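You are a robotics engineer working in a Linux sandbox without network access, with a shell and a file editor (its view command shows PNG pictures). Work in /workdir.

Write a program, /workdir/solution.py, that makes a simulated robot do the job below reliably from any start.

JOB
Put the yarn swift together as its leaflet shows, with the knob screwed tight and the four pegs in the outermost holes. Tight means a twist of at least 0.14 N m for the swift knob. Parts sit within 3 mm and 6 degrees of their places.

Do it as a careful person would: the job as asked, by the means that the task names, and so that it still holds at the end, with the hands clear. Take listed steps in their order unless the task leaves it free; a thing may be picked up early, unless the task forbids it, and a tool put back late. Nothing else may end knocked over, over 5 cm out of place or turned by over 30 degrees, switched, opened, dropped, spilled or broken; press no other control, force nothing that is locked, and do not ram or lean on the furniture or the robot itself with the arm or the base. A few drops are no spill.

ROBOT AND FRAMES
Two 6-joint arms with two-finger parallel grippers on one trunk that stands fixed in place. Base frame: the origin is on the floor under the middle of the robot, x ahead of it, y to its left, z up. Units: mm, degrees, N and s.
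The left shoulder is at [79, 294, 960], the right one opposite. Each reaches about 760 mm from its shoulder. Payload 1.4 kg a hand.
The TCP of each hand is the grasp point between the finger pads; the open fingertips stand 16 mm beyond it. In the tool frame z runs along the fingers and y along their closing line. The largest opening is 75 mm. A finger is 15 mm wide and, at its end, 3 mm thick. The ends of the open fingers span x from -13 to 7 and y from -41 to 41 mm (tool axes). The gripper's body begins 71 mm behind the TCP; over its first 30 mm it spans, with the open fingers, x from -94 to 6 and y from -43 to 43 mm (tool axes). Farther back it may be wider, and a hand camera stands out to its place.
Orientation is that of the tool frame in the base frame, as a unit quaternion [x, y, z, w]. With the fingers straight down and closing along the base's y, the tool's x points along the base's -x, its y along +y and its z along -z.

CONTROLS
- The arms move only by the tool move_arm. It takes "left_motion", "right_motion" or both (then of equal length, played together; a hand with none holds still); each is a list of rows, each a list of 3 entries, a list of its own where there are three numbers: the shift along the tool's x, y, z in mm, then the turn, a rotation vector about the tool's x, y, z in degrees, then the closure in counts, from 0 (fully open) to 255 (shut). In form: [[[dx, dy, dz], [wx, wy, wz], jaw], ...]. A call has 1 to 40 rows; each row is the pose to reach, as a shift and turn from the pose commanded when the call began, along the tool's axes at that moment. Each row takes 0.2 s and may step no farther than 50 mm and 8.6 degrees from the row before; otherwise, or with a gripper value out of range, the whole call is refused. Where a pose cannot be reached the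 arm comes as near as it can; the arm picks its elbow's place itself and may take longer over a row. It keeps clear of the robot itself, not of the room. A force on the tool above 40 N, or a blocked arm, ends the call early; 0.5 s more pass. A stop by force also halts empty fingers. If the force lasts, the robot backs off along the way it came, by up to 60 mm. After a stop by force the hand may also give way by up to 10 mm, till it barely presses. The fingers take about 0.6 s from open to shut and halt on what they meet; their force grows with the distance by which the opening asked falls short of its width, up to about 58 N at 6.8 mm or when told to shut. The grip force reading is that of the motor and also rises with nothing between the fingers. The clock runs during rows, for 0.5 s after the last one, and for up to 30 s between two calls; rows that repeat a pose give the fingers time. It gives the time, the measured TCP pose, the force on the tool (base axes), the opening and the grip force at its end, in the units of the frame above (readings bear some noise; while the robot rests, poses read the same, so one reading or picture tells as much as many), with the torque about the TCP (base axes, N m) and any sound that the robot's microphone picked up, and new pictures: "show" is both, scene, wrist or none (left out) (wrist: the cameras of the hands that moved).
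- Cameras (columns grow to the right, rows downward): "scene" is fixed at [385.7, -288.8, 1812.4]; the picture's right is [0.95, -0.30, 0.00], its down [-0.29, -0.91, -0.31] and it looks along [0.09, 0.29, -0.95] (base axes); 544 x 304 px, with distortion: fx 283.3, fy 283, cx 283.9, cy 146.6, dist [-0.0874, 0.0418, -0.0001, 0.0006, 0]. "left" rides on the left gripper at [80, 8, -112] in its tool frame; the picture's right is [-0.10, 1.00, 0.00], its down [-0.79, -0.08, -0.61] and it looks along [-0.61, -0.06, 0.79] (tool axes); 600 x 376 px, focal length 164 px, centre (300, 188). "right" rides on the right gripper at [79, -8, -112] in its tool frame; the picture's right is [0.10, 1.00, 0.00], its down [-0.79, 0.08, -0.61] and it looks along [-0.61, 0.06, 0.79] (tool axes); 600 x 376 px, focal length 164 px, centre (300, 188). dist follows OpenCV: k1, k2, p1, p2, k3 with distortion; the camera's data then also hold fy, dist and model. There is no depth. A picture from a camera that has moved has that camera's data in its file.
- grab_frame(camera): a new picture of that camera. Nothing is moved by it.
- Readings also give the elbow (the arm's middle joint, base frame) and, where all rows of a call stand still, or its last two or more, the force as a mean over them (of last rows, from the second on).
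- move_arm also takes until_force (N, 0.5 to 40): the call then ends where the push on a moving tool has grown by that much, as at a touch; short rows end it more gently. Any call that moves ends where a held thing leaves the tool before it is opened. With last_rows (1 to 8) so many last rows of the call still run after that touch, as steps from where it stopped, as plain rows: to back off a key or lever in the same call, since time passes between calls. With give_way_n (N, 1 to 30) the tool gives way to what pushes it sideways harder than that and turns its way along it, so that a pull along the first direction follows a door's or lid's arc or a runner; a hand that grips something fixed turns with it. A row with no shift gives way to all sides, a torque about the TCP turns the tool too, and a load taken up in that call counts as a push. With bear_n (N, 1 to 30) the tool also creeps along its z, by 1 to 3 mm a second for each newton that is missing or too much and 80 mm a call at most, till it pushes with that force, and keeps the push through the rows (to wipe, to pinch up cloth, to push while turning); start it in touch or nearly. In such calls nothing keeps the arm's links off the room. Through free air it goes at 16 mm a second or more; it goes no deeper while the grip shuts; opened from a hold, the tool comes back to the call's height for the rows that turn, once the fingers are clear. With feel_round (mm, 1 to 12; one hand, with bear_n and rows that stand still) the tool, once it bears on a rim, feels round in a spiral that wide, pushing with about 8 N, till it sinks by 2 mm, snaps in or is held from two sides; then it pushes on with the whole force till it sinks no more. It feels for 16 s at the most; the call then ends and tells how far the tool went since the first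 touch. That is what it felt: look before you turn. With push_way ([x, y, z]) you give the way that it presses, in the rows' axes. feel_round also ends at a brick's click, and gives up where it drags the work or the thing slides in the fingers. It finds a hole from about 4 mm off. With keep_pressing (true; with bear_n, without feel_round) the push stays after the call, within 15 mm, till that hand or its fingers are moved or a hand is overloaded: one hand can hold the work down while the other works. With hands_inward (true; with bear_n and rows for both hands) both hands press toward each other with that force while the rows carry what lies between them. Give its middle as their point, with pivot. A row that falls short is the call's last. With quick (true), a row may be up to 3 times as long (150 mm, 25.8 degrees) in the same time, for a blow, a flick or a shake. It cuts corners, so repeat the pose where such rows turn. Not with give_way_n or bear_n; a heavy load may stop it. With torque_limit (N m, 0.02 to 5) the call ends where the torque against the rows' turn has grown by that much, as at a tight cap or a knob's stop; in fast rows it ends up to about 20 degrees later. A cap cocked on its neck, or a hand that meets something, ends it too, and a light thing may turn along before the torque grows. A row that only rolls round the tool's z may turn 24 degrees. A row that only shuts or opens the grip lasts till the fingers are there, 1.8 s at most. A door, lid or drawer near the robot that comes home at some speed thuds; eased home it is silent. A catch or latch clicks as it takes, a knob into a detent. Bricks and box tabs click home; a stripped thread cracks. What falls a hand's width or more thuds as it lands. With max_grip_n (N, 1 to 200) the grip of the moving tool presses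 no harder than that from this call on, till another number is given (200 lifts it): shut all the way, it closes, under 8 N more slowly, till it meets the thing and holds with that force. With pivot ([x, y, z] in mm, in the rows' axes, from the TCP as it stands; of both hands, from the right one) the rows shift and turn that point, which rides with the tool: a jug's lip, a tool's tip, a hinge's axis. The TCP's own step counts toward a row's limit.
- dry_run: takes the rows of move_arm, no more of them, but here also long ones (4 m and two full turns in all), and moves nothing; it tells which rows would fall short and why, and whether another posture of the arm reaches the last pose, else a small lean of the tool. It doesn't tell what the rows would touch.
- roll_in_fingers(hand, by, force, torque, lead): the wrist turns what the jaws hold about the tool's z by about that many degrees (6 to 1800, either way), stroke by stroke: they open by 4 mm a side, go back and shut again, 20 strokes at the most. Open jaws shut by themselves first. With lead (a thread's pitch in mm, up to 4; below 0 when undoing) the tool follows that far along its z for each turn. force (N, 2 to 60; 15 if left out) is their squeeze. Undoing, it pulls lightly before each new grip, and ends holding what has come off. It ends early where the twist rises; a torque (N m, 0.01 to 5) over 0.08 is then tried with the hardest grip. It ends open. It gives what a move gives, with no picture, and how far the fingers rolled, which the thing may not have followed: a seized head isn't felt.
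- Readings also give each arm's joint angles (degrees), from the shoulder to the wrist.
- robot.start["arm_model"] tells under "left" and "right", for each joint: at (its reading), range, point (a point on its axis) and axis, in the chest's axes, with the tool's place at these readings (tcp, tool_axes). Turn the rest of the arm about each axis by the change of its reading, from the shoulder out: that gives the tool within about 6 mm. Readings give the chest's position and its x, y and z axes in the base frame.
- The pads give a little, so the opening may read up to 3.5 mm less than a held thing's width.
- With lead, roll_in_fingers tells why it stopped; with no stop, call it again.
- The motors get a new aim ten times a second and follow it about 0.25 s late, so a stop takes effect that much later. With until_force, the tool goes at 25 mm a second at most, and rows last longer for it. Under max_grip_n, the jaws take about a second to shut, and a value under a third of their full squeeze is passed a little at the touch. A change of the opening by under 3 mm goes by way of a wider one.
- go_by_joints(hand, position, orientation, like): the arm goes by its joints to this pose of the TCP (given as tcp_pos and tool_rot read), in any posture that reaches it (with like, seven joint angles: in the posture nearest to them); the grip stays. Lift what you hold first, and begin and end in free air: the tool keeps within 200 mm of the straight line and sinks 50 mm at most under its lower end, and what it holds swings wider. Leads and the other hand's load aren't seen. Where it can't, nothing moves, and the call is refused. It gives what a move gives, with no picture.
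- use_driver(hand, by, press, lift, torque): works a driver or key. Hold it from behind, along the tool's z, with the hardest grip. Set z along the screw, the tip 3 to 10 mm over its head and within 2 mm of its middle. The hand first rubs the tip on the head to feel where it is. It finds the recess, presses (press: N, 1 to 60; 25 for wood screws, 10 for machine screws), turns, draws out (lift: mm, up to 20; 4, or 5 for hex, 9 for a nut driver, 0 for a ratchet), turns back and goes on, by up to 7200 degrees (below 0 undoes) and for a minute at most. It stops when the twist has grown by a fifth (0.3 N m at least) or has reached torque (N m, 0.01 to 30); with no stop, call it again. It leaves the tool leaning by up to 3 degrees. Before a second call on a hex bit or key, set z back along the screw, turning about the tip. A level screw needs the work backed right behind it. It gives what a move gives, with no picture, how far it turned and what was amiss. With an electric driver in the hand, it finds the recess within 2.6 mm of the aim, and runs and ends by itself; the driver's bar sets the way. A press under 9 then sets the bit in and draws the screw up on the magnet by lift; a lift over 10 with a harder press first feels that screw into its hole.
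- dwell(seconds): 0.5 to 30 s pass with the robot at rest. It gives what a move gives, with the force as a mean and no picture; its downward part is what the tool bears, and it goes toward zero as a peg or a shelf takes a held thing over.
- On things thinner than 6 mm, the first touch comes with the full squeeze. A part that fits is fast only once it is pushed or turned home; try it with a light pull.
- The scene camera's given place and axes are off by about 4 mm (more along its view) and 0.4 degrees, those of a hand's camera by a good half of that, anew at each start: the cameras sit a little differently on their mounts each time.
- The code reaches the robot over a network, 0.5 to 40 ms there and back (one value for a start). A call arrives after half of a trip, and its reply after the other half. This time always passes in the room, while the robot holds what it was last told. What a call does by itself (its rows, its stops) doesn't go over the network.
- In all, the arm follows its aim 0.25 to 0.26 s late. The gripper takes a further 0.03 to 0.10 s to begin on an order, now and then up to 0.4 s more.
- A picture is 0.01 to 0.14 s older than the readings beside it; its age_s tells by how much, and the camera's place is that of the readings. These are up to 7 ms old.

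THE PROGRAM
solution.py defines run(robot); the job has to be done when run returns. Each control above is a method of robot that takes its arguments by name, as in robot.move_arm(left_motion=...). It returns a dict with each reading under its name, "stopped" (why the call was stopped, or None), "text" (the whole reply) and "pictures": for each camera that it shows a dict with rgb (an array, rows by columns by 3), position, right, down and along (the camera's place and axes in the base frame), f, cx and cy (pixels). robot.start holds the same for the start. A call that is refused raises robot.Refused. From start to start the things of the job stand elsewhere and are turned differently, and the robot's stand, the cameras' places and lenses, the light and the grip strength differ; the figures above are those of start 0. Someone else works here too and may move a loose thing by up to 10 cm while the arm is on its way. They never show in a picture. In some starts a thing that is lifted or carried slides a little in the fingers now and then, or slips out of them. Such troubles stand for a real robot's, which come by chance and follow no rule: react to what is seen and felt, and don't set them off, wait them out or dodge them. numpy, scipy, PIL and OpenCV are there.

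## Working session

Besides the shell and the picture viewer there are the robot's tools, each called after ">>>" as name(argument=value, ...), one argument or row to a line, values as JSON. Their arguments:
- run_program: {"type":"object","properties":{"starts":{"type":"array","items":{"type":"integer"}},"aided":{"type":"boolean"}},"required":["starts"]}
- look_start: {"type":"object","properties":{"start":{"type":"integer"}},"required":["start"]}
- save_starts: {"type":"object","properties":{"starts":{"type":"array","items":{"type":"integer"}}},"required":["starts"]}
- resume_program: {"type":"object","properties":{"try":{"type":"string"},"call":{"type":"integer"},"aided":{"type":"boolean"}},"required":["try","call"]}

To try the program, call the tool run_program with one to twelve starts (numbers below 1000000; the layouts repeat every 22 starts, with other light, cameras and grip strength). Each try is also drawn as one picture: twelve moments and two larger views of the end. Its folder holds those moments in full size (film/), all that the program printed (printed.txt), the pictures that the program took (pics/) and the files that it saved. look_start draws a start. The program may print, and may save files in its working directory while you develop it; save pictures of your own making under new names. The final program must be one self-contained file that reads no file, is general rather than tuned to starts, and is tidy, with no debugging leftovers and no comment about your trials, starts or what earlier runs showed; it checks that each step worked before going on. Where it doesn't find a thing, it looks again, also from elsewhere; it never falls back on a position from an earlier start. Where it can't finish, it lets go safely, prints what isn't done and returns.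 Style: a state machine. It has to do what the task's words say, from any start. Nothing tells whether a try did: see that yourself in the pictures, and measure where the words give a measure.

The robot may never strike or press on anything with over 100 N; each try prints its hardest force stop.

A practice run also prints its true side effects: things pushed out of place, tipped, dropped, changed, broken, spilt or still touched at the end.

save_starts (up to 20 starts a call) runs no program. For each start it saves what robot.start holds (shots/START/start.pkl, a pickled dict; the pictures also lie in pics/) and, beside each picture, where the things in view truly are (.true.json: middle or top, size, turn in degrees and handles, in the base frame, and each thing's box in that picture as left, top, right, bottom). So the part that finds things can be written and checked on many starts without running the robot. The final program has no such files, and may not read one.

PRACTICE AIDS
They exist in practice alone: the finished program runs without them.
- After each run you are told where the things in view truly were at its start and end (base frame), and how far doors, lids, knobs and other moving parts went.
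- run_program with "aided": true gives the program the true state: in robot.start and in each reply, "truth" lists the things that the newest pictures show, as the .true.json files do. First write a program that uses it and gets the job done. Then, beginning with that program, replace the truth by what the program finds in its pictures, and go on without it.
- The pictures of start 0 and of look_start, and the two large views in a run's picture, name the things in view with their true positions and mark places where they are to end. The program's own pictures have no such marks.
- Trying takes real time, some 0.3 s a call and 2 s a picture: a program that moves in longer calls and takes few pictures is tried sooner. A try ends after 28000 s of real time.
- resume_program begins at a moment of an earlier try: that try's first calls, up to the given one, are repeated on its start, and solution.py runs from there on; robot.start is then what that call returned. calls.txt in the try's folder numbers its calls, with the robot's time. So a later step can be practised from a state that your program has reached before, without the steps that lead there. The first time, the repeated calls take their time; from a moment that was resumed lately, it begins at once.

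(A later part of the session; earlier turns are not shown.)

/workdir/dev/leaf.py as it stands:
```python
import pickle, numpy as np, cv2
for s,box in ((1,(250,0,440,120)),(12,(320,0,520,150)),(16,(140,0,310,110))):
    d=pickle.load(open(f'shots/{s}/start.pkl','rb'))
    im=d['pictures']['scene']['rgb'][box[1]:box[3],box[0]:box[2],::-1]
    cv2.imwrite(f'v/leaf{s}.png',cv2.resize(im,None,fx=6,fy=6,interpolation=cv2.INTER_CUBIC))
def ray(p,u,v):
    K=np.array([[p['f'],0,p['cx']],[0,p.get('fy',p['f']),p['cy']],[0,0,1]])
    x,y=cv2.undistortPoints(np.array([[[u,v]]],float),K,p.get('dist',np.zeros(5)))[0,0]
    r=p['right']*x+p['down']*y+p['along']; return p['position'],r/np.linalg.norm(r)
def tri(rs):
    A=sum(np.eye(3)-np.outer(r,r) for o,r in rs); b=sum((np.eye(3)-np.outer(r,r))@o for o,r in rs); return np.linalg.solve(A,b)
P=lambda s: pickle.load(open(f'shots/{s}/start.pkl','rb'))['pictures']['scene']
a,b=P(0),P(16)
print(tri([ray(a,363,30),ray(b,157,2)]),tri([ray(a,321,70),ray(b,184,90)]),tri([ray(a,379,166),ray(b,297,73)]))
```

View /workdir/v/leaf12.png

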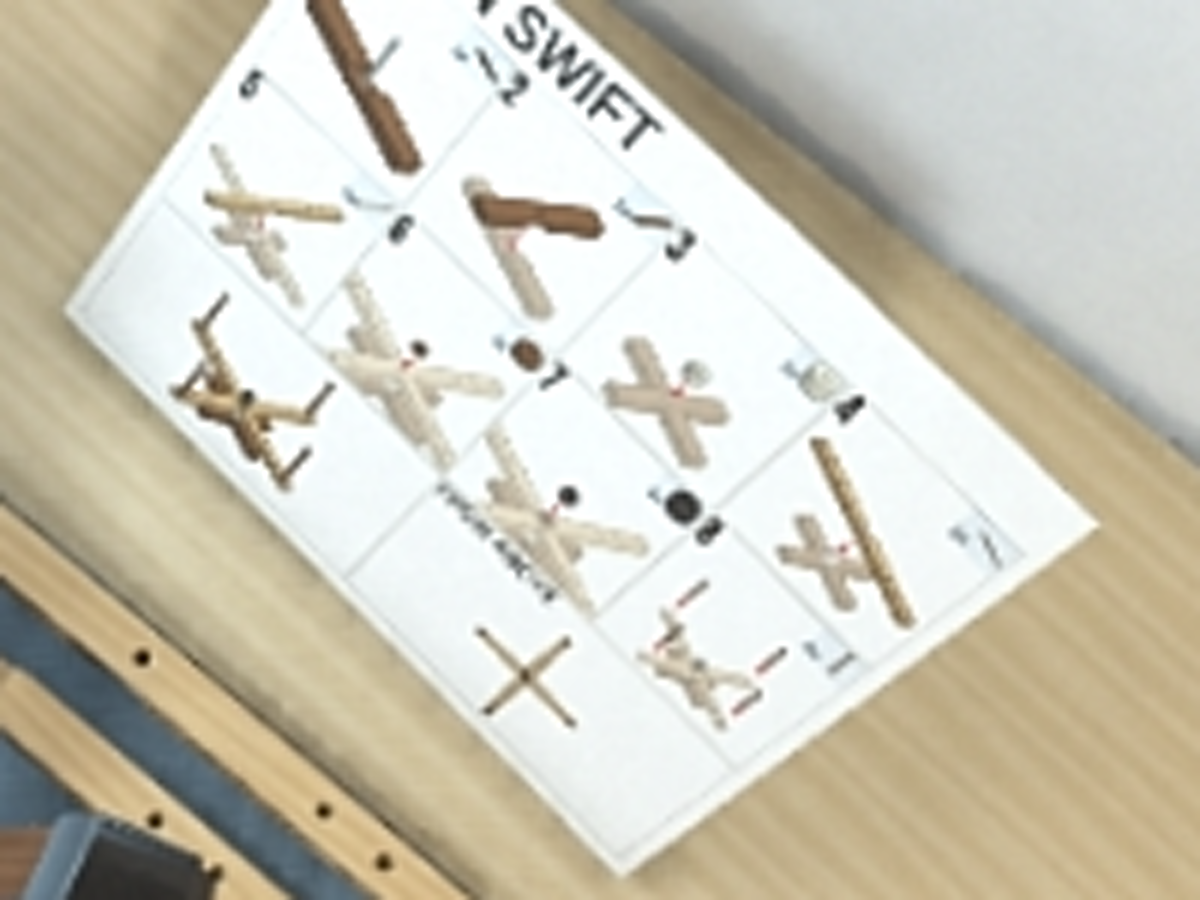

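```bash
cd /workdir; cat >> dev/leaf.py <<'E'
c=P(7); e=P(13)
print('TR',tri([ray(a,441,128),ray(c,954-544,714-608),ray(e,237,343-304)]))
print('TL',tri([ray(a,363,30),ray(c,886-544,642-608),ray(e,102,403-304)]))
print('BL',tri([ray(a,321,70),ray(c,852-544,682-608),ray(e,166,449-304)]))
E
python3 dev/leaf.py
cat > dev/lib0.py <<'E'
import numpy as np, cv2, pickle, time
from scipy.spatial.transform import Rotation as Rot

def unit(v):
    v = np.asarray(v, float)
    return v / np.linalg.norm(v)
def rotv(v):
    return cv2.Rodrigues(np.asarray(v, float).reshape(3, 1))[0]
def rot(axis, deg):
    return rotv(unit(axis) * np.radians(deg))
def vec_of(R):
    return Rot.from_matrix(R).as_rotvec()
def pose(R=None, p=(0, 0, 0)):
    T = np.eye(4)
    if R is not None:
        T[:3, :3] = R
    T[:3, 3] = p
    return T
def inv(T):
    return pose(T[:3, :3].T, -T[:3, :3].T @ T[:3, 3])
def apply(T, P):
    return np.asarray(P, float) @ T[:3, :3].T + T[:3, 3]
def ortho(R):
    U, _, V = np.linalg.svd(R)
    return U @ V
X, Y, Z = np.eye(3)
DOWN = np.diag([-1., 1., -1.])
def tool_rot(yaw, pitch=0., roll=0.):
    "heading yaw; pitch leans the fingers toward the heading; roll about the tool x"
    return rot(Z, yaw) @ rot(Y, -pitch) @ DOWN @ rot(X, roll)

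class Kin:
    USE = [0, 1, 3, 4, 5, 6]
    def __init__(self, start, side):
        m = start['arm_model'][side]
        self.C = pose(ortho(np.array(start['chest axes']).T), start['chest position'])
        self.at = np.array(m['at'])[self.USE]
        self.lim = np.array(m['range'])[self.USE]
        self.pt = apply(self.C, np.array(m['point'])[self.USE])
        ax = np.array(m['axis'])[self.USE] @ self.C[:3, :3].T
        self.ax = ax / np.linalg.norm(ax, axis=1)[:, None]
        self.T0 = self.C @ pose(ortho(np.array(m['tool_axes']).T), m['tcp'])
        n = self.ax[1]
        self.r0 = np.cross(n, Z)
        self.wrist0 = self.pt[4] + self.ax[4] * ((self.pt[5] - self.pt[4]) @ self.ax[4])
        self.wrist_tool = apply(inv(self.T0), self.wrist0)
    def chain(self, q):
        T = np.eye(4); out = []
        for a, p, d in zip(self.ax, self.pt, np.radians(np.asarray(q) - self.at)):
            R = rotv(a * d)
            T = T @ pose(R, p - R @ p)
            out.append(T)
        return out
    def fk(self, q):
        return self.chain(q)[-1] @ self.T0
    def ik(self, T):
        "joint angles (elbow up) and the least margin (mm of reach, degrees to a limit)"
        W = apply(T, self.wrist_tool)
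        d = W - self.pt[0]
        turn = np.arctan2(d[1], d[0]) - np.arctan2(self.r0[1], self.r0[0])
        R1 = rotv(Z * turn)
        W = R1.T @ d + self.pt[0]
        R = R1.T @ T[:3, :3]
        flat = lambda v: complex(v @ self.r0, v[2])
        t, t0 = R[:, 2], self.T0[:3, 2]
        pitch = np.angle(flat(t) / flat(t0))
        j4 = flat(W - self.pt[1]) - flat(self.wrist0 - self.pt[3]) * np.exp(1j * pitch)
        u, f = flat(self.pt[2] - self.pt[1]), flat(self.pt[3] - self.pt[2])
        a, b, c = abs(u), abs(f), abs(j4)
        slack = a + b - c
        c = min(c, a + b - 1e-6)
        up = np.angle(j4) + np.arccos(np.clip((a * a + c * c - b * b) / (2 * a * c), -1, 1))
        fore = np.angle(j4 - a * np.exp(1j * up))
        d2 = np.angle(u) - up
        d3 = np.angle(f) - fore - d2
        d4 = -pitch - d2 - d3
        R4 = rotv(self.ax[1] * (-pitch))
        t = R4.T @ t
        d5 = np.arctan2(np.cross(t0, t) @ self.ax[4], t0 @ t)
        x = (R4 @ rotv(self.ax[4] * d5)).T @ R[:, 0]
        x0 = self.T0[:3, 0]
        d6 = np.arctan2(np.cross(x0, x) @ self.ax[5], x0 @ x)
        q = self.at + np.degrees([turn * self.ax[0][2], d2, d3, d4, d5, d6])
        q[5] = (q[5] + 180) % 360 - 180
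        return q, slack, np.minimum(q - self.lim[:, 0], self.lim[:, 1] - q).min()

class Arm:
    def __init__(self, robot, side):
        self.robot, self.side = robot, side
        self.kin = Kin(robot.start, side) if 'arm_model' in robot.start else None
        self.take(robot.start)
        self.cmd = self.T.copy()
        self.jaw = 0
        self.log = []
    def take(self, r):
        s = self.side
        self.r = r
        self.T = pose(Rot.from_quat(r[s + '_tool_rot']).as_matrix(), r[s + '_tcp_pos'])
        self.q = np.array(r[s + '_joint angles'])[Kin.USE]
        self.F = np.array(r[s + '_wrist_force']); self.width = r[s + '_width']
    def rows(self, poses, jaw):
        I = inv(self.cmd); out = []
        for T in poses:
            D = I @ T
            out.append([[float(v) for v in D[:3, 3]], [float(v) for v in np.degrees(vec_of(D[:3, :3]))], int(jaw)])
        return out
    def go(self, T, jaw=None, step=40., turn=8., hold=0, **kw):
        if jaw is not None: self.jaw = jaw
        A = self.cmd; w = vec_of(A[:3, :3].T @ T[:3, :3]); d = T[:3, 3] - A[:3, 3]
        n = max(1, int(np.ceil(max(np.linalg.norm(d) / step, np.degrees(np.linalg.norm(w)) / turn))))
        path = [pose(A[:3, :3] @ rotv(w * k / n), A[:3, 3] + d * k / n) for k in range(1, n + 1)] + [T] * hold
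        while path:
            part, path = path[:40], path[40:]
            r = self.robot.move_arm(**{self.side + '_motion': self.rows(part, self.jaw)}, **kw)
            self.take(r); self.cmd = part[-1].copy()
            if r['stopped']:
                self.cmd = self.T.copy(); break
        return r
    def shot(self, tag=''):
        r = self.robot.grab_frame(camera=self.side)
        p = r['pictures'][self.side]
        self.log.append(dict(tag=tag, pic=p, T=self.T.copy(), q=self.q.copy(), cmd=self.cmd.copy(), side=self.side, truth=r.get('truth'), width=self.width))
        return p
E
cat > dev/t1.py <<'E'
exec(open('dev/lib0.py').read())
d=pickle.load(open('shots/0/start.pkl','rb'))
for side in ('left','right'):
    k=Kin(d,side); print(k.wrist_tool)
    for s in range(1,6):
        e=pickle.load(open(f'shots/{s}/start.pkl','rb'))
        q=np.array(e[side+'_joint angles'])[Kin.USE]
        T=k.fk(q); print(np.round(T[:3,3]-e[side+'_tcp_pos'],1), np.round(k.ik(T)[0]-q,2), np.round(k.ik(T)[1:],1))
    for i in range(3):
        q=k.lim[:,0]+np.random.rand(6)*(k.lim[:,1]-k.lim[:,0]); q[0]*=.3; q[1]=q[1]*.3+30; q[2]=q[2]*.5+20
        print(np.round(k.ik(k.fk(q))[0]-q,2))
k=Kin(d,'left')
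for p,y,pi in (((690,150,1060),-10,60),((690,30,1060),-10,60),((670,100,980),-10,50),((670,-30,980),-20,50),((680,20,1100),-20,70)):
    print(p,[np.round(v,1) for v in k.ik(pose(tool_rot(y,pi),p))])
E
python3 dev/t1.py
```

```text
[ 769.54896976  173.48557115 1185.91578605] [684.42099431 217.71624646 929.9803611 ] [ 762.95435616 -167.17959266  747.78804491]
TR [ 780.78227826 -153.48136385 1146.27188476]
TL [ 825.38348556  248.83854413 1043.09492764]
BL [675.32622697 212.41677383 895.14477484]
[-4.40263729e+01 -3.59521418e-02 -1.66267273e+02]
[0.3 0.1 0.2] [-0. -0.  0. -0. -0. -0.] [142.1  15. ]
[ 0.2  0.  -0.1] [-0. -0.  0.  0. -0. -0.] [122.    8.4]
[-0.2  0.  -0.1] [-0. -0.  0. -0. -0. -0.] [141.2  14.5]
[ 0.5 -0.1  0.1] [-0. -0.  0.  0. -0. -0.] [142.7  15. ]
[ 0.3  0.  -0.1] [-0. -0.  0.  0. -0. -0.] [139.3  13.7]
[ 0. -0. -0.  0.  0.  0.]
[-0.   -0.    0.01 -0.   -0.    0.  ]
[-0. -0.  0. -0. -0. -0.]
[-4.39289314e+01 -3.89092701e-02 -1.66340297e+02]
[-0.  0.  0.] [-0.01 -0.01  0.01 -0.    0.   -0.01] [128.   14.6]
[ 0.1 -0.1 -0.1] [-0.01 -0.01  0.01 -0.    0.   -0.01] [100.9   4.2]
[-0.1  0.2  0.3] [-0.01  0.   -0.    0.   -0.   -0.01] [150.4  15.5]
[-0.3 -0.   0.3] [-0.01  0.   -0.    0.   -0.   -0.01] [146.9  15. ]
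[-0.1 -0.  -0.2] [-0.01 -0.01  0.01 -0.    0.   -0.01] [96.1  7.8]
[-0.01  0.   -0.    0.   -0.01 -0.  ]
[-0.01 -0.    0.01 -0.   -0.   -0.  ]
[-0.01  0.   -0.    0.   -0.    0.  ]
(690, 150, 1060) [array([14.2, 52.1, 29.3, 38.7, 93.6,  2.1]), np.float64(4.7), np.float64(27.3)]
(690, 30, 1060) [array([ 26. ,  61.8,  13.8,  45.4, 103.8,   8.2]), np.float64(-32.5), np.float64(11.8)]
(670, 100, 980) [array([19.6, 58.6, 28.8, 43. , 97.4,  6.2]), np.float64(4.4), np.float64(26.8)]
(670, -30, 980) [array([29.8, 68.1, 13.8, 48.5, 97.5,  6.3]), np.float64(-43.2), np.float64(11.8)]
(680, 20, 1100) [array([25.4, 59.6, 13.8, 36.7, 95.1,  1.9]), np.float64(-5.1), np.float64(11.8)]
```

>>> save_starts(
  starts=[20,21,22,23,24,25,26,27,28,29,30,31,32,33,34,35,36,37,38,39],
)

```text
shots/20: start.pkl, pics/000_scene.true.json, pics/000_right.true.json, pics/000_left.true.json
shots/21: start.pkl, pics/000_scene.true.json, pics/000_right.true.json, pics/000_left.true.json
shots/22: start.pkl, pics/000_scene.true.json, pics/000_right.true.json, pics/000_left.true.json
shots/23: start.pkl, pics/000_scene.true.json, pics/000_right.true.json, pics/000_left.true.json
shots/24: start.pkl, pics/000_scene.true.json, pics/000_right.true.json, pics/000_left.true.json
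shots/25: start.pkl, pics/000_scene.true.json, pics/000_right.true.json, pics/000_left.true.json
shots/26: start.pkl, pics/000_scene.true.json, pics/000_right.true.json, pics/000_left.true.json
shots/27: start.pkl, pics/000_scene.true.json, pics/000_right.true.json, pics/000_left.true.json
shots/28: start.pkl, pics/000_scene.true.json, pics/000_right.true.json, pics/000_left.true.json
shots/29: start.pkl, pics/000_scene.true.json, pics/000_right.true.json, pics/000_left.true.json
shots/30: start.pkl, pics/000_scene.true.json, pics/000_right.true.json, pics/000_left.true.json
shots/31: start.pkl, pics/000_scene.true.json, pics/000_right.true.json, pics/000_left.true.json
shots/32: start.pkl, pics/000_scene.true.json, pics/000_right.true.json, pics/000_left.true.json
shots/33: start.pkl, pics/000_scene.true.json, pics/000_right.true.json, pics/000_left.true.json
shots/34: start.pkl, pics/000_scene.true.json, pics/000_right.true.json, pics/000_left.true.json
shots/35: start.pkl, pics/000_scene.true.json, pics/000_right.true.json, pics/000_left.true.json
shots/36: start.pkl, pics/000_scene.true.json, pics/000_right.true.json, pics/000_left.true.json
shots/37: start.pkl, pics/000_scene.true.json, pics/000_right.true.json, pics/000_left.true.json
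shots/38: start.pkl, pics/000_scene.true.json, pics/000_right.true.json, pics/000_left.true.json
shots/39: start.pkl, pics/000_scene.true.json, pics/000_right.true.json, pics/000_left.true.json
```

```bash
cd /workdir; cat > dev/e1.py <<'E'
def run(robot):
    L, R = Arm(robot, 'left'), Arm(robot, 'right')
    print([k for k in robot.start], dir(robot))
    def rep(a, tag):
        E = inv(a.cmd) @ a.T
        print(tag, 'cmd', np.round(a.cmd[:3,3],1), 'err', np.round(a.T[:3,3]-a.cmd[:3,3],1), np.round(np.degrees(a.cmd[:3,:3]@vec_of(E[:3,:3])),1), 'F', a.F, 'q', a.q, a.r['stopped'], a.r['t'])
    for p,y,pi in (((520,150,1000),-10,40),((680,150,1060),-10,60),((670,100,980),-10,50),((670,200,1040),-30,55),((520,150,1000),-10,40),((400,330,1000),0,10)):
        r = L.go(pose(tool_rot(y,pi),p)); rep(L,'L'); L.shot('leaf')
    print(r['text'])
    for p,y,pi in (((450,-300,980),0,25),((670,-130,1060),15,60),((660,-110,970),20,50),((520,-150,950),15,30),((500,-40,880),35,15),((560,-40,840),30,30),((540,-240,830),5,15),((520,-330,830),0,15),((400,-214,830),0,0),((400,-300,950),0,10)):
        r = R.go(pose(tool_rot(y,pi),p)); rep(R,'R'); R.shot('x')
    pickle.dump(L.log+R.log, open('log.pkl','wb'))
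E
cat dev/lib0.py dev/e1.py > solution.py
```

```text
(no output)
```

>>> run_program(
  starts=[0],
  aided=true,
)

```text
start 0: the program ran to its end; ended at 23 s after 32 calls; force stops 0; side effects: none; picture: runs/004_start0/film.png
truly, at the start (base frame, mm): cross foot middle [373.0, -214.0, 759.0], turned 83.0 degrees; nylon spacer middle [526.0, -386.0, 757.0], turned -2.0 degrees; wooden washer middle [543.0, -237.0, 755.0], turned 76.0 degrees; swift arm middle [587.0, 53.0, 758.0], turned -90.0 degrees; swift arm middle [648.0, -7.0, 758.0], turned -90.0 degrees; skein peg middle [472.0, 353.0, 816.0], turned -90.0 degrees; skein peg middle [472.0, 303.0, 816.0], turned -90.0 degrees; skein peg middle [472.0, 253.0, 816.0], turned -90.0 degrees; skein peg middle [472.0, 203.0, 816.0], turned -90.0 degrees; swift knob middle [565.0, -291.0, 759.0], turned -40.0 degrees; swift base middle [472.0, 23.0, 790.0], turned -45.0 degrees; blue parts board middle [522.0, 23.0, 754.0], turned -90.0 degrees
truly, at the end (base frame, mm): cross foot middle [373.0, -214.0, 759.0], turned 83.0 degrees; nylon spacer middle [526.0, -386.0, 757.0], turned -2.0 degrees; wooden washer middle [543.0, -237.0, 755.0], turned 76.0 degrees; swift arm middle [587.0, 53.0, 758.0], turned -90.0 degrees; swift arm middle [648.0, -7.0, 758.0], turned -90.0 degrees; skein peg middle [472.0, 353.0, 816.0], turned -90.0 degrees; skein peg middle [472.0, 303.0, 816.0], turned -90.0 degrees; skein peg middle [472.0, 253.0, 816.0], turned -90.0 degrees; skein peg middle [472.0, 203.0, 816.0], turned -90.0 degrees; swift knob middle [565.0, -291.0, 759.0], turned -40.0 degrees; swift base middle [472.0, 23.0, 790.0], turned -45.0 degrees; blue parts board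 middle [522.0, 23.0, 754.0], turned -90.0 degrees
3.3
L cmd [670. 100. 980.] err [-0.3 -0.1  6.3] [-0.3 -1.  -0.4] F [1.8 0.4 0.7] q [19.6 56.9 31.2 41.2 97.1  5.9] None 4.5
L cmd [ 670.  200. 1040.] err [ 0.4 -3.4  6.5] [-0.1 -0.9  0.4] F [-6.8  0.3 -2.4] q [  5.4  48.4  35.5  42.7  70.3 -14.4] None 5.6
L cmd [ 520.  150. 1000.] err [ 2.8  0.9 -1. ] [-0.  -0.  -0.3] F [ 4.5 -0.6  1.8] q [19.2 21.  81.6 37.8 95.8  6.9] None 7.2
L cmd [ 400.  330. 1000.] err [-0.3 -1.8  1.4] [ 0.2 -0.2  0.1] F [ 1.1 -1.4  0.7] q [-4.4 15.7 80.9 73.3 89.4 -4.3] None 8.9
t: 8.9
left_tcp_pos: [399.7, 328.2, 1001.4]
left_tool_rot: [-0.001, 0.996, 0.002, 0.089]
left_wrist_force: [1.1, -1.4, 0.7]
left_torque: [0.02, 0.01, 0.05]
left_width: 74.9
left_grip_force: 0.0
left_joint angles: [-4.4, 15.7, 0.0, 80.9, 73.3, 89.4, -4.3]
left_elbow: [150.9, 307.0, 1214.1]
right_tcp_pos: [268.5, -459.1, 992.9]
right_tool_rot: [0.005, 1.0, -0.006, 0.001]
right_wrist_force: [0.3, -0.9, 0.3]
right_torque: [-0.01, 0.01, 0.0]
right_width: 74.9
right_grip_force: 0.1
right_joint angles: [-32.0, 5.3, 0.0, 96.1, 78.1, 90.5, -31.4]
right_elbow: [98.1, -324.1, 1223.0]
left joints allow a turn about the tool's z of: [120.0, -130.0]
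chest position: [0.1, -0.0, 960.1]
chest axes: [[1.0, 0.0, 0.0], [0.0, 1.0, 0.0], [0.0, 0.0, 1.0]]
R cmd [ 450. -300.  980.] err [-8.9 -3.  -3.6] [0.3 0.8 0.7] F [-2.6 -1.  -0.8] q [-0.7 11.1 93.9 50.8 89.2 -1.1] None 10.8
R cmd [ 670. -130. 1060.] err [-1.9 -1.7 -0.3] [ 0.6  0.6 -0.3] F [4.2 1.8 2.1] q [15.5 44.1 43.7 32.7 90.3  1. ] None 12.9
R cmd [ 660. -110.  970.] err [-0.2 -2.5  9.5] [ 0.2 -1.1 -1. ] F [3.  0.8 2.3] q [17.  48.8 48.  32.1 88.5 -1.4] None 14.1
R cmd [ 520. -150.  950.] err [ 4.1 -0.1 -6.9] [-0.2  0.5  0.4] F [ 4.   0.7 -0.1] q [18.2 30.9 75.7 43.9 91.3  2.3] None 15.4
R cmd [500. -40. 880.] err [-2.7 -1.9  5.2] [-0.3 -0.3 -0.7] F [-4.9 -3.8 -0.8] q [30.7 55.1 44.7 65.2 89.5 -3.6] None 16.7
R cmd [560. -40. 840.] err [-3.3  2.6  2. ] [-0.4  0.2  0.4] F [0.3 0.  1.1] q [27.7 53.7 60.  36.7 88.8 -2.6] None 17.6
R cmd [ 540. -240.  830.] err [-1.3  2.6 -5.3] [0.1 0.2 0.7] F [ 5.3  0.4 -0.4] q [ 7.4 49.3 69.1 46.8 90.3  1.7] None 19.4
R cmd [ 520. -330.  830.] err [-1.2 -2.1 -5.8] [-0.4  0.9 -0.5] F [-0.1  0.2 -0.6] q [-3.8 44.4 78.  43.5 89.6 -3.4] None 20.5
R cmd [ 400. -214.  830.] err [ 2.8  0.5 -6.1] [-0.1 -0.1  0.2] F [ 4.7  0.5 -0.4] q [12.7 34.8 95.5 49.7 90.1 12.5] None 22.0
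R cmd [ 400. -300.  950.] err [-1.4  1.8 -7.9] [-0.2  0.8 -0.2] F [-0.7  0.  -2.6] q [ 0.4 16.  94.  60.8 90.3  0.5] None 23.4
```

```bash
cd /workdir; ls runs/004_start0 runs/004_start0/pics | head -60; head -c 1200 runs/004_start0/printed.txt; head -5 runs/004_start0/calls.txt
cat > dev/show.py <<'E'
import sys, pickle, cv2, numpy as np
def tile(ims, cols):
    h=max(i.shape[0] for i in ims); w=max(i.shape[1] for i in ims)
    ims=[cv2.copyMakeBorder(i,0,h-i.shape[0],0,w-i.shape[1],0) for i in ims]
    while len(ims)%cols: ims.append(ims[0]*0)
    return np.vstack([np.hstack(ims[i:i+cols]) for i in range(0,len(ims),cols)])
if __name__=='__main__':
    log=pickle.load(open(sys.argv[1],'rb')); idx=eval(sys.argv[2]); z=float(sys.argv[3]); cols=int(sys.argv[4])
    box=eval(sys.argv[5]) if len(sys.argv)>5 else (0,0,600,376)
    ims=[]
    for i in idx:
        im=log[i]['pic']['rgb'][box[1]:box[3],box[0]:box[2],::-1][::-1,::-1]
        im=cv2.resize(im,None,fx=z,fy=z,interpolation=cv2.INTER_CUBIC)
        cv2.putText(im,f"{i} {log[i]['tag']}",(5,20),0,0.6,(0,0,255),2); ims.append(im)
    cv2.imwrite('/workdir/v/s.png',tile(ims,cols))
E
python3 dev/show.py runs/004_start0/log.pkl "[1,2,7,8]" 1.5 2
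```

```text
runs/004_start0:
calls.txt
film
film.png
log.pkl
pics
printed.txt
solution.py

runs/004_start0/pics:
000_left.json
000_left.png
000_right.json
000_right.png
000_scene.json
000_scene.png
002_left.json
002_left.png
004_left.json
004_left.png
006_left.json
006_left.png
009_left.json
009_left.png
011_left.json
011_left.png
013_left.json
013_left.png
016_right.json
016_right.png
018_right.json
018_right.png
020_right.json
020_right.png
022_right.json
022_right.png
025_right.json
025_right.png
027_right.json
027_right.png
029_right.json
029_right.png
031_right.json
031_right.png
034_right.json
034_right.png
036_right.json
036_right.png
['stopped', 'text', 't', 'left_tcp_pos', 'left_tool_rot', 'left_wrist_force', 'left_torque', 'left_width', 'left_grip_force', 'left_joint angles', 'left_elbow', 'right_tcp_pos', 'right_tool_rot', 'right_wrist_force', 'right_torque', 'right_width', 'right_grip_force', 'right_joint angles', 'right_elbow', 'chest position', 'chest axes', 'truth', 'pictures', 'arm_model'] ['Refused', '__class__', '__delattr__', '__dict__', '__dir__', '__doc__', '__eq__', '__firstlineno__', '__format__', '__ge__', '__getattr__', '__getattribute__', '__getstate__', '__gt__', '__hash__', '__init__', '__init_subclass__', '__le__', '__lt__', '__module__', '__ne__', '__new__', '__reduce__', '__reduce_ex__', '__repr__', '__setattr__', '__sizeof__', '__static_attributes__', '__str__', '__subclasshook__', '__weakref__', '_answer', '_n', 'start']
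L cmd [ 520.  150. 1000.] err [-0.7  0.8  1.8] [-0.5  0.   0.3] F [-5.   1.7 -1.4] q [19.3 20.2 82.  38.2 95.9  7.7] None 1.8
L cmd [ 680.  150. 1060.] err [-1.8 -0.9  4.4] [-0.4 -0.5  0.1] F [-8.9  1.7 -3. ] q [14.6 45.8 40.2 33.6 93.9  2.6] None 3.3
L cmd [670. 100. 980.] err [-0.3 -0.1  6.3] [-0.3 -1.  -0.4] F [1.8 0.4 0.7] q [19.6 56.9 31.2 41.2 97.1  5.9] None 4.5
1 1.8 s move_arm
2 1.8 s grab_frame
3 3.3 s move_arm
4 3.3 s grab_frame
5 4.5 s move_arm
```

View /workdir/v/s.png

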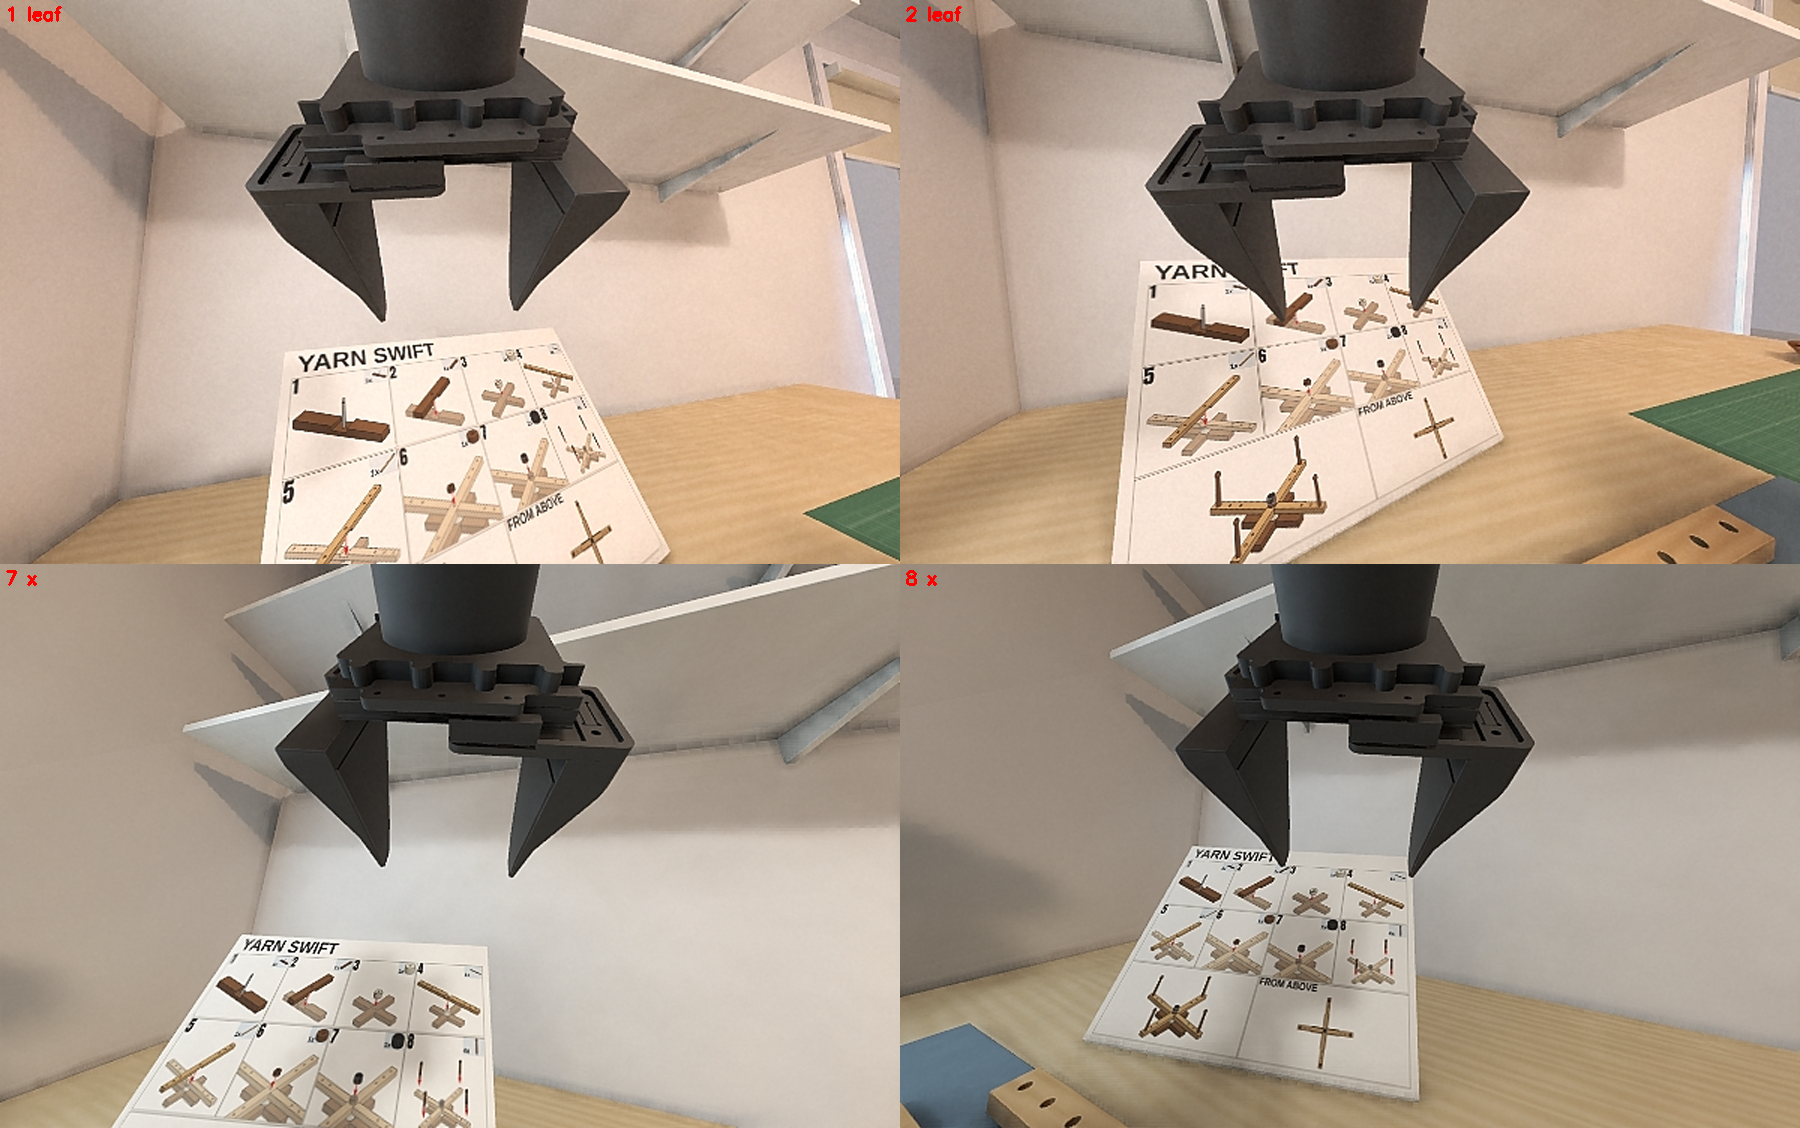

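```bash
cd /workdir; python3 dev/show.py runs/004_start0/log.pkl "[2]" 5 1 "(180,0,470,210)"; cp v/s.png v/s1.png; python3 dev/show.py runs/004_start0/log.pkl "[10,11,12,14]" 2.2 2 "(100,0,500,270)"
```

```text
(no output)
```

View /workdir/v/s1.png

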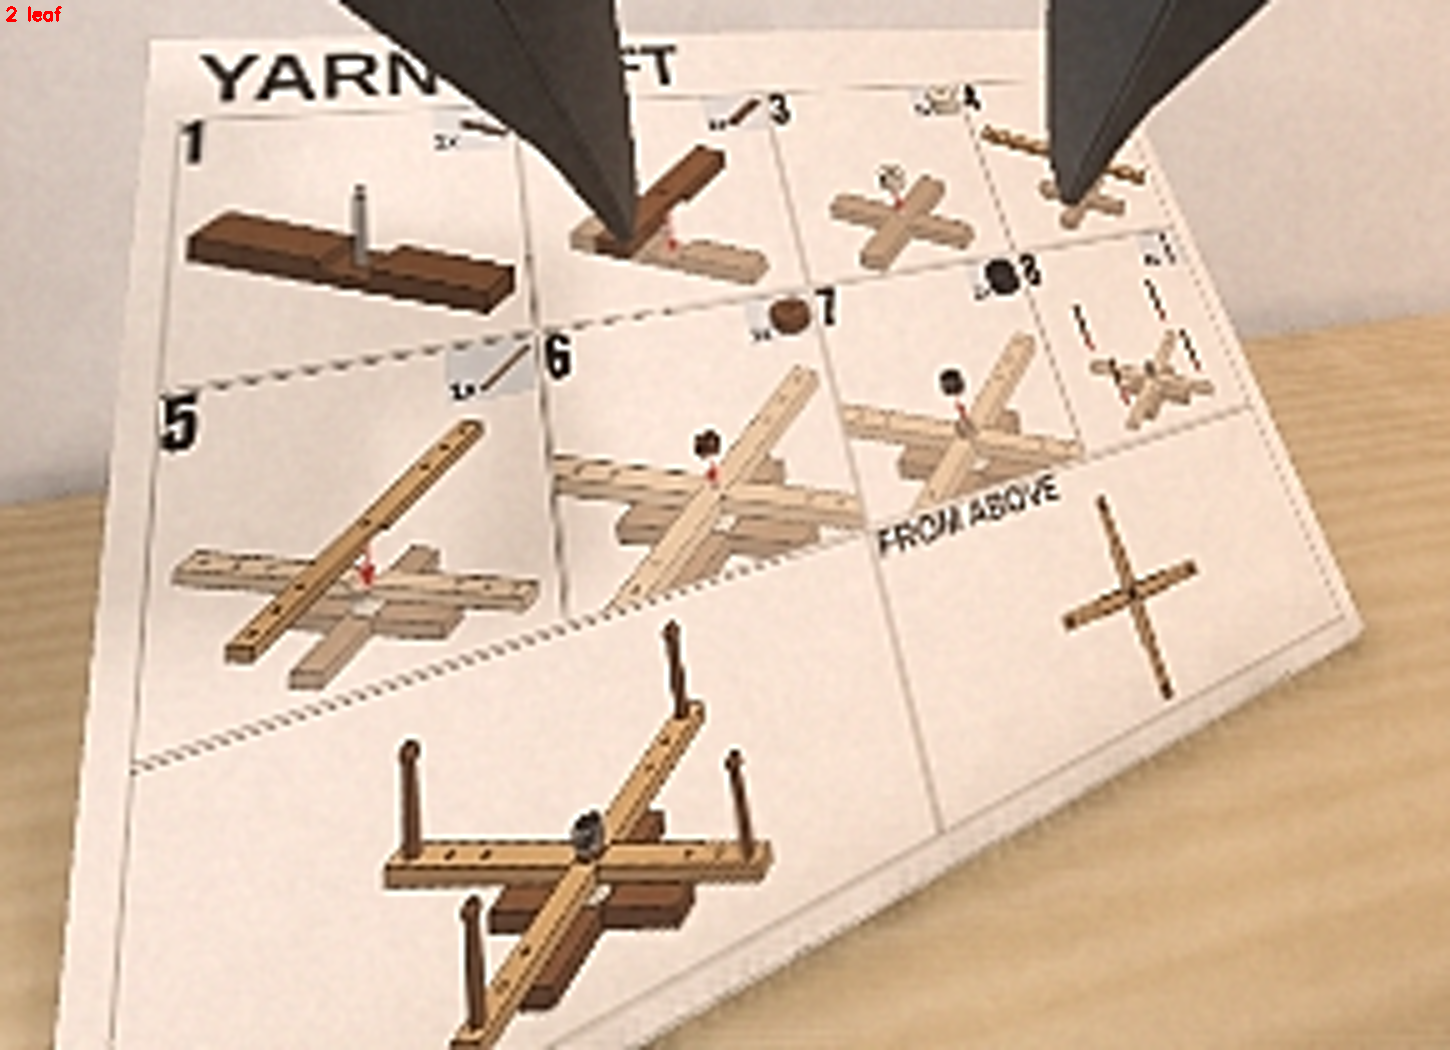

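View /workdir/v/s.png

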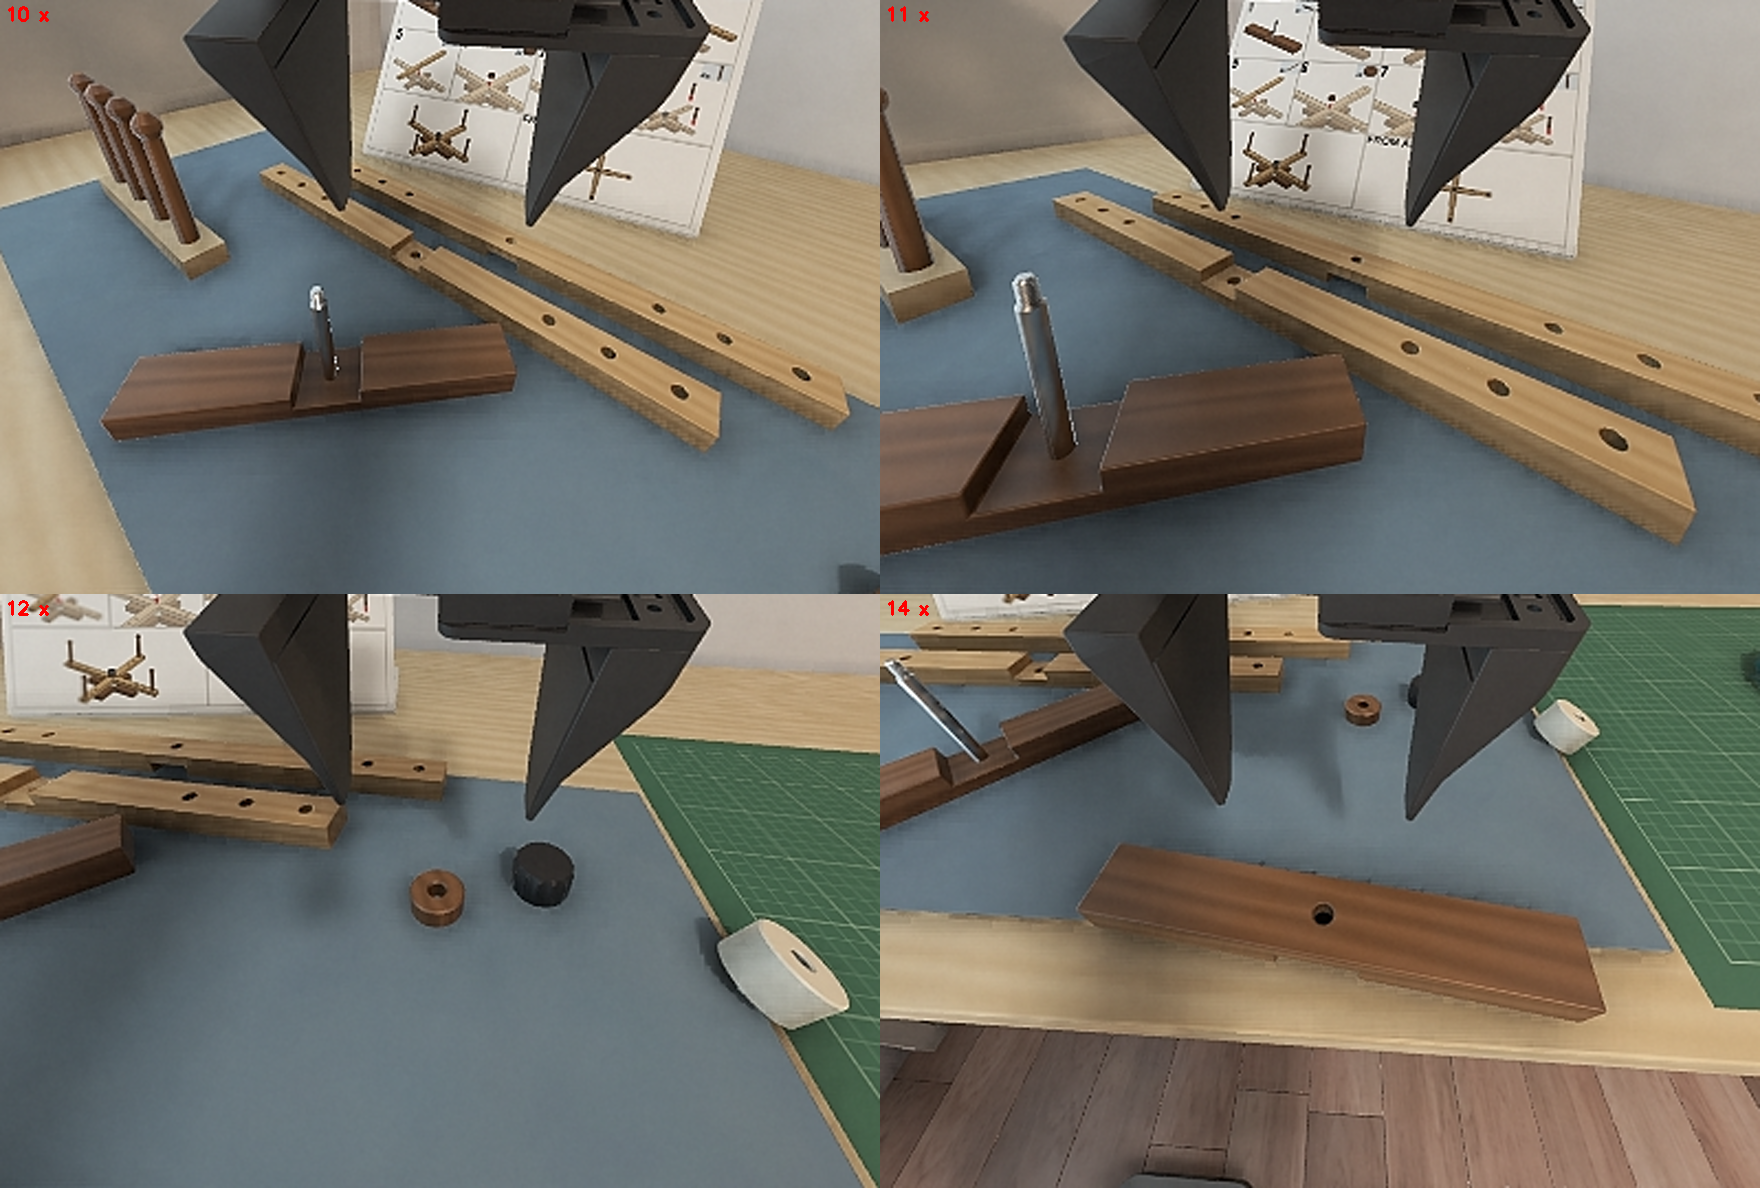

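```bash
cd /workdir; cat > dev/e2.py <<'E'
def run(robot):
    L, R = Arm(robot, 'left'), Arm(robot, 'right')
    rec=[]
    R.go(pose(tool_rot(20,15),(470,-150,900)))
    q0=R.kin.ik(R.cmd)[0]
    def to(q, tag, **kw):
        r=R.go(R.kin.fk(q), **kw)
        rec.append(dict(tag=tag,qc=q.copy(),q=R.q.copy(),T=R.T.copy(),F=R.F.copy(),M=np.array(r['right_torque']),t=r['t']))
    amp=np.array([1.5,1.5,1.5,2,2,2])
    seq=[.25,.5,.75,1,1.25,1.5,1.25,1,.75,.5,.25,0,-.25,-.5,-.75,-1,-1.25,-1.5,-1.25,-1,-.75,-.5,-.25,0,.25,.5,.6,.7,.8,.9,1.,1.1,1.2]
    for s in seq: to(q0+amp*s,'ramp')
    for k in range(3): to(q0+amp*seq[-1],'hold',hold=10)
    for s in (-2,2,-2,2,-4,4,0,-4,0): to(q0+amp*s,'jump')
    # decaying oscillation
    for rep in range(4):
        to(q0+amp*3*(-1)**rep,'pre')
        path=[R.kin.fk(q0+amp*a*(-1)**k) for k,a in enumerate(np.linspace(1.0,0,21 if rep<2 else 39))]
        r=robot.move_arm(right_motion=R.rows(path,0)); R.take(r); R.cmd=path[-1]
        rec.append(dict(tag='dither',qc=q0.copy(),q=R.q.copy(),T=R.T.copy(),F=R.F.copy(),M=np.array(r['right_torque']),t=r['t']))
    print(robot.dry_run(right_motion=[[[0,0,10],[0,0,0],0],[[-300,0,10],[0,0,0],0]]))
    pickle.dump(rec, open('rec.pkl','wb'))
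    rng=np.random.default_rng(int(abs(robot.start['left_tcp_pos'][0]*10)))
    tr={t['name']:np.array(t['centre']) for t in robot.start['truth']} if isinstance(robot.start['truth'],list) else None
    cy=tr['swift arm'][1] if tr else 0
    R.go(pose(tool_rot(0,10),(380,-400,980)))
    for a,sg in ((R,-1),(L,1)):
        n=0
        while n<22:
            p=np.array([rng.uniform(380,620),sg*rng.uniform(-60,330),rng.uniform(900,960)])
            hd=np.degrees(np.arctan2(p[1]-sg*300,p[0]-60))
            T=pose(tool_rot(hd,rng.uniform(-5,30),rng.uniform(-15,15))@rot(Z,rng.uniform(-80,80)),p)
            q,sl,mg=a.kin.ik(T)
            if sl<3 or mg<3 or apply(T,[80,0,-112])[2]<950: continue
            q1=a.kin.ik(a.cmd)[0]; m=int(np.ceil(max(np.abs(q-q1).max()/4,1)))
            path=[a.kin.fk(q1+(q-q1)*k/m) for k in range(1,m+1)]
            if min(P[2,3] for P in path)<900 or m>40: continue
            r=robot.move_arm(**{a.side+'_motion':a.rows(path,0)}); a.take(r); a.cmd=path[-1]
            if r['stopped']: print('stopped',r['stopped']); a.cmd=a.T.copy()
            a.shot('cal'); n+=1
        a.go(pose(tool_rot(0,10),(380,sg*400,980)))
    pickle.dump(L.log+R.log, open('log.pkl','wb'))
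    pickle.dump(robot.start, open('start.pkl','wb'))
E
cat dev/lib0.py dev/e2.py > solution.py; python3 -c "
import pickle
l=pickle.load(open('runs/004_start0/log.pkl','rb')); print(l[11]['truth'])"
```

```text
[{'name': 'cross foot', 'centre': [373.0, -214.0, 759.0], 'size': [220.0, 36.0, 20.0], 'yaw': 83.0, 'tilt': 0, 'foot_top_z': [749.0, 769.0]}, {'name': 'nylon spacer', 'centre': [526.0, -386.0, 757.0], 'size': [36.0, 34.0, 22.0], 'yaw': -2.0, 'tilt': 26, 'foot_top_z': [739.0, 775.0]}, {'name': 'wooden washer', 'centre': [543.0, -237.0, 755.0], 'size': [28.0, 27.0, 12.0], 'yaw': 76.0, 'tilt': 0, 'foot_top_z': [749.0, 761.0]}, {'name': 'swift arm', 'centre': [587.0, 53.0, 758.0], 'size': [440.0, 30.0, 18.0], 'yaw': -90.0, 'tilt': 0, 'foot_top_z': [749.0, 767.0]}, {'name': 'swift arm', 'centre': [648.0, -7.0, 758.0], 'size': [440.0, 30.0, 18.0], 'yaw': -90.0, 'tilt': 180, 'foot_top_z': [749.0, 767.0]}, {'name': 'skein peg', 'centre': [472.0, 353.0, 816.0], 'size': [18.0, 18.0, 126.0], 'yaw': -90.0, 'tilt': 0, 'foot_top_z': [753.0, 879.0]}, {'name': 'skein peg', 'centre': [472.0, 303.0, 816.0], 'size': [18.0, 18.0, 126.0], 'yaw': -90.0, 'tilt': 0, 'foot_top_z': [753.0, 879.0]}, {'name': 'skein peg', 'centre': [472.0, 253.0, 816.0], 'size': [18.0, 18.0, 126.0], 'yaw': -90.0, 'tilt': 0, 'foot_top_z': [753.0, 879.0]}, {'name': 'skein peg', 'centre': [472.0, 203.0, 816.0], 'size': [18.0, 18.0, 126.0], 'yaw': -90.0, 'tilt': 0, 'foot_top_z': [753.0, 879.0]}, {'name': 'swift knob', 'centre': [565.0, -291.0, 759.0], 'size': [32.0, 32.0, 20.0], 'yaw': -40.0, 'tilt': 0, 'foot_top_z': [749.0, 769.0]}, {'name': 'blue parts board', 'centre': [522.0, 23.0, 754.0], 'size': [800.0, 300.0, 29.0], 'yaw': -90.0, 'tilt': 0, 'foot_top_z': [740.0, 769.0]}, {'name': 'swift base', 'centre':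 [472.0, 23.0, 790.0], 'size': [220.0, 36.0, 82.0], 'yaw': -45.0, 'tilt': 0, 'foot_top_z': [749.0, 831.0]}, {'name': 'yarn swift leaflet', 'centre': [857.0, 79.0, 873.0], 'size': [420.0, 193.0, 265.0], 'yaw': -78.0, 'tilt': 0, 'foot_top_z': [740.0, 1005.0]}]
```

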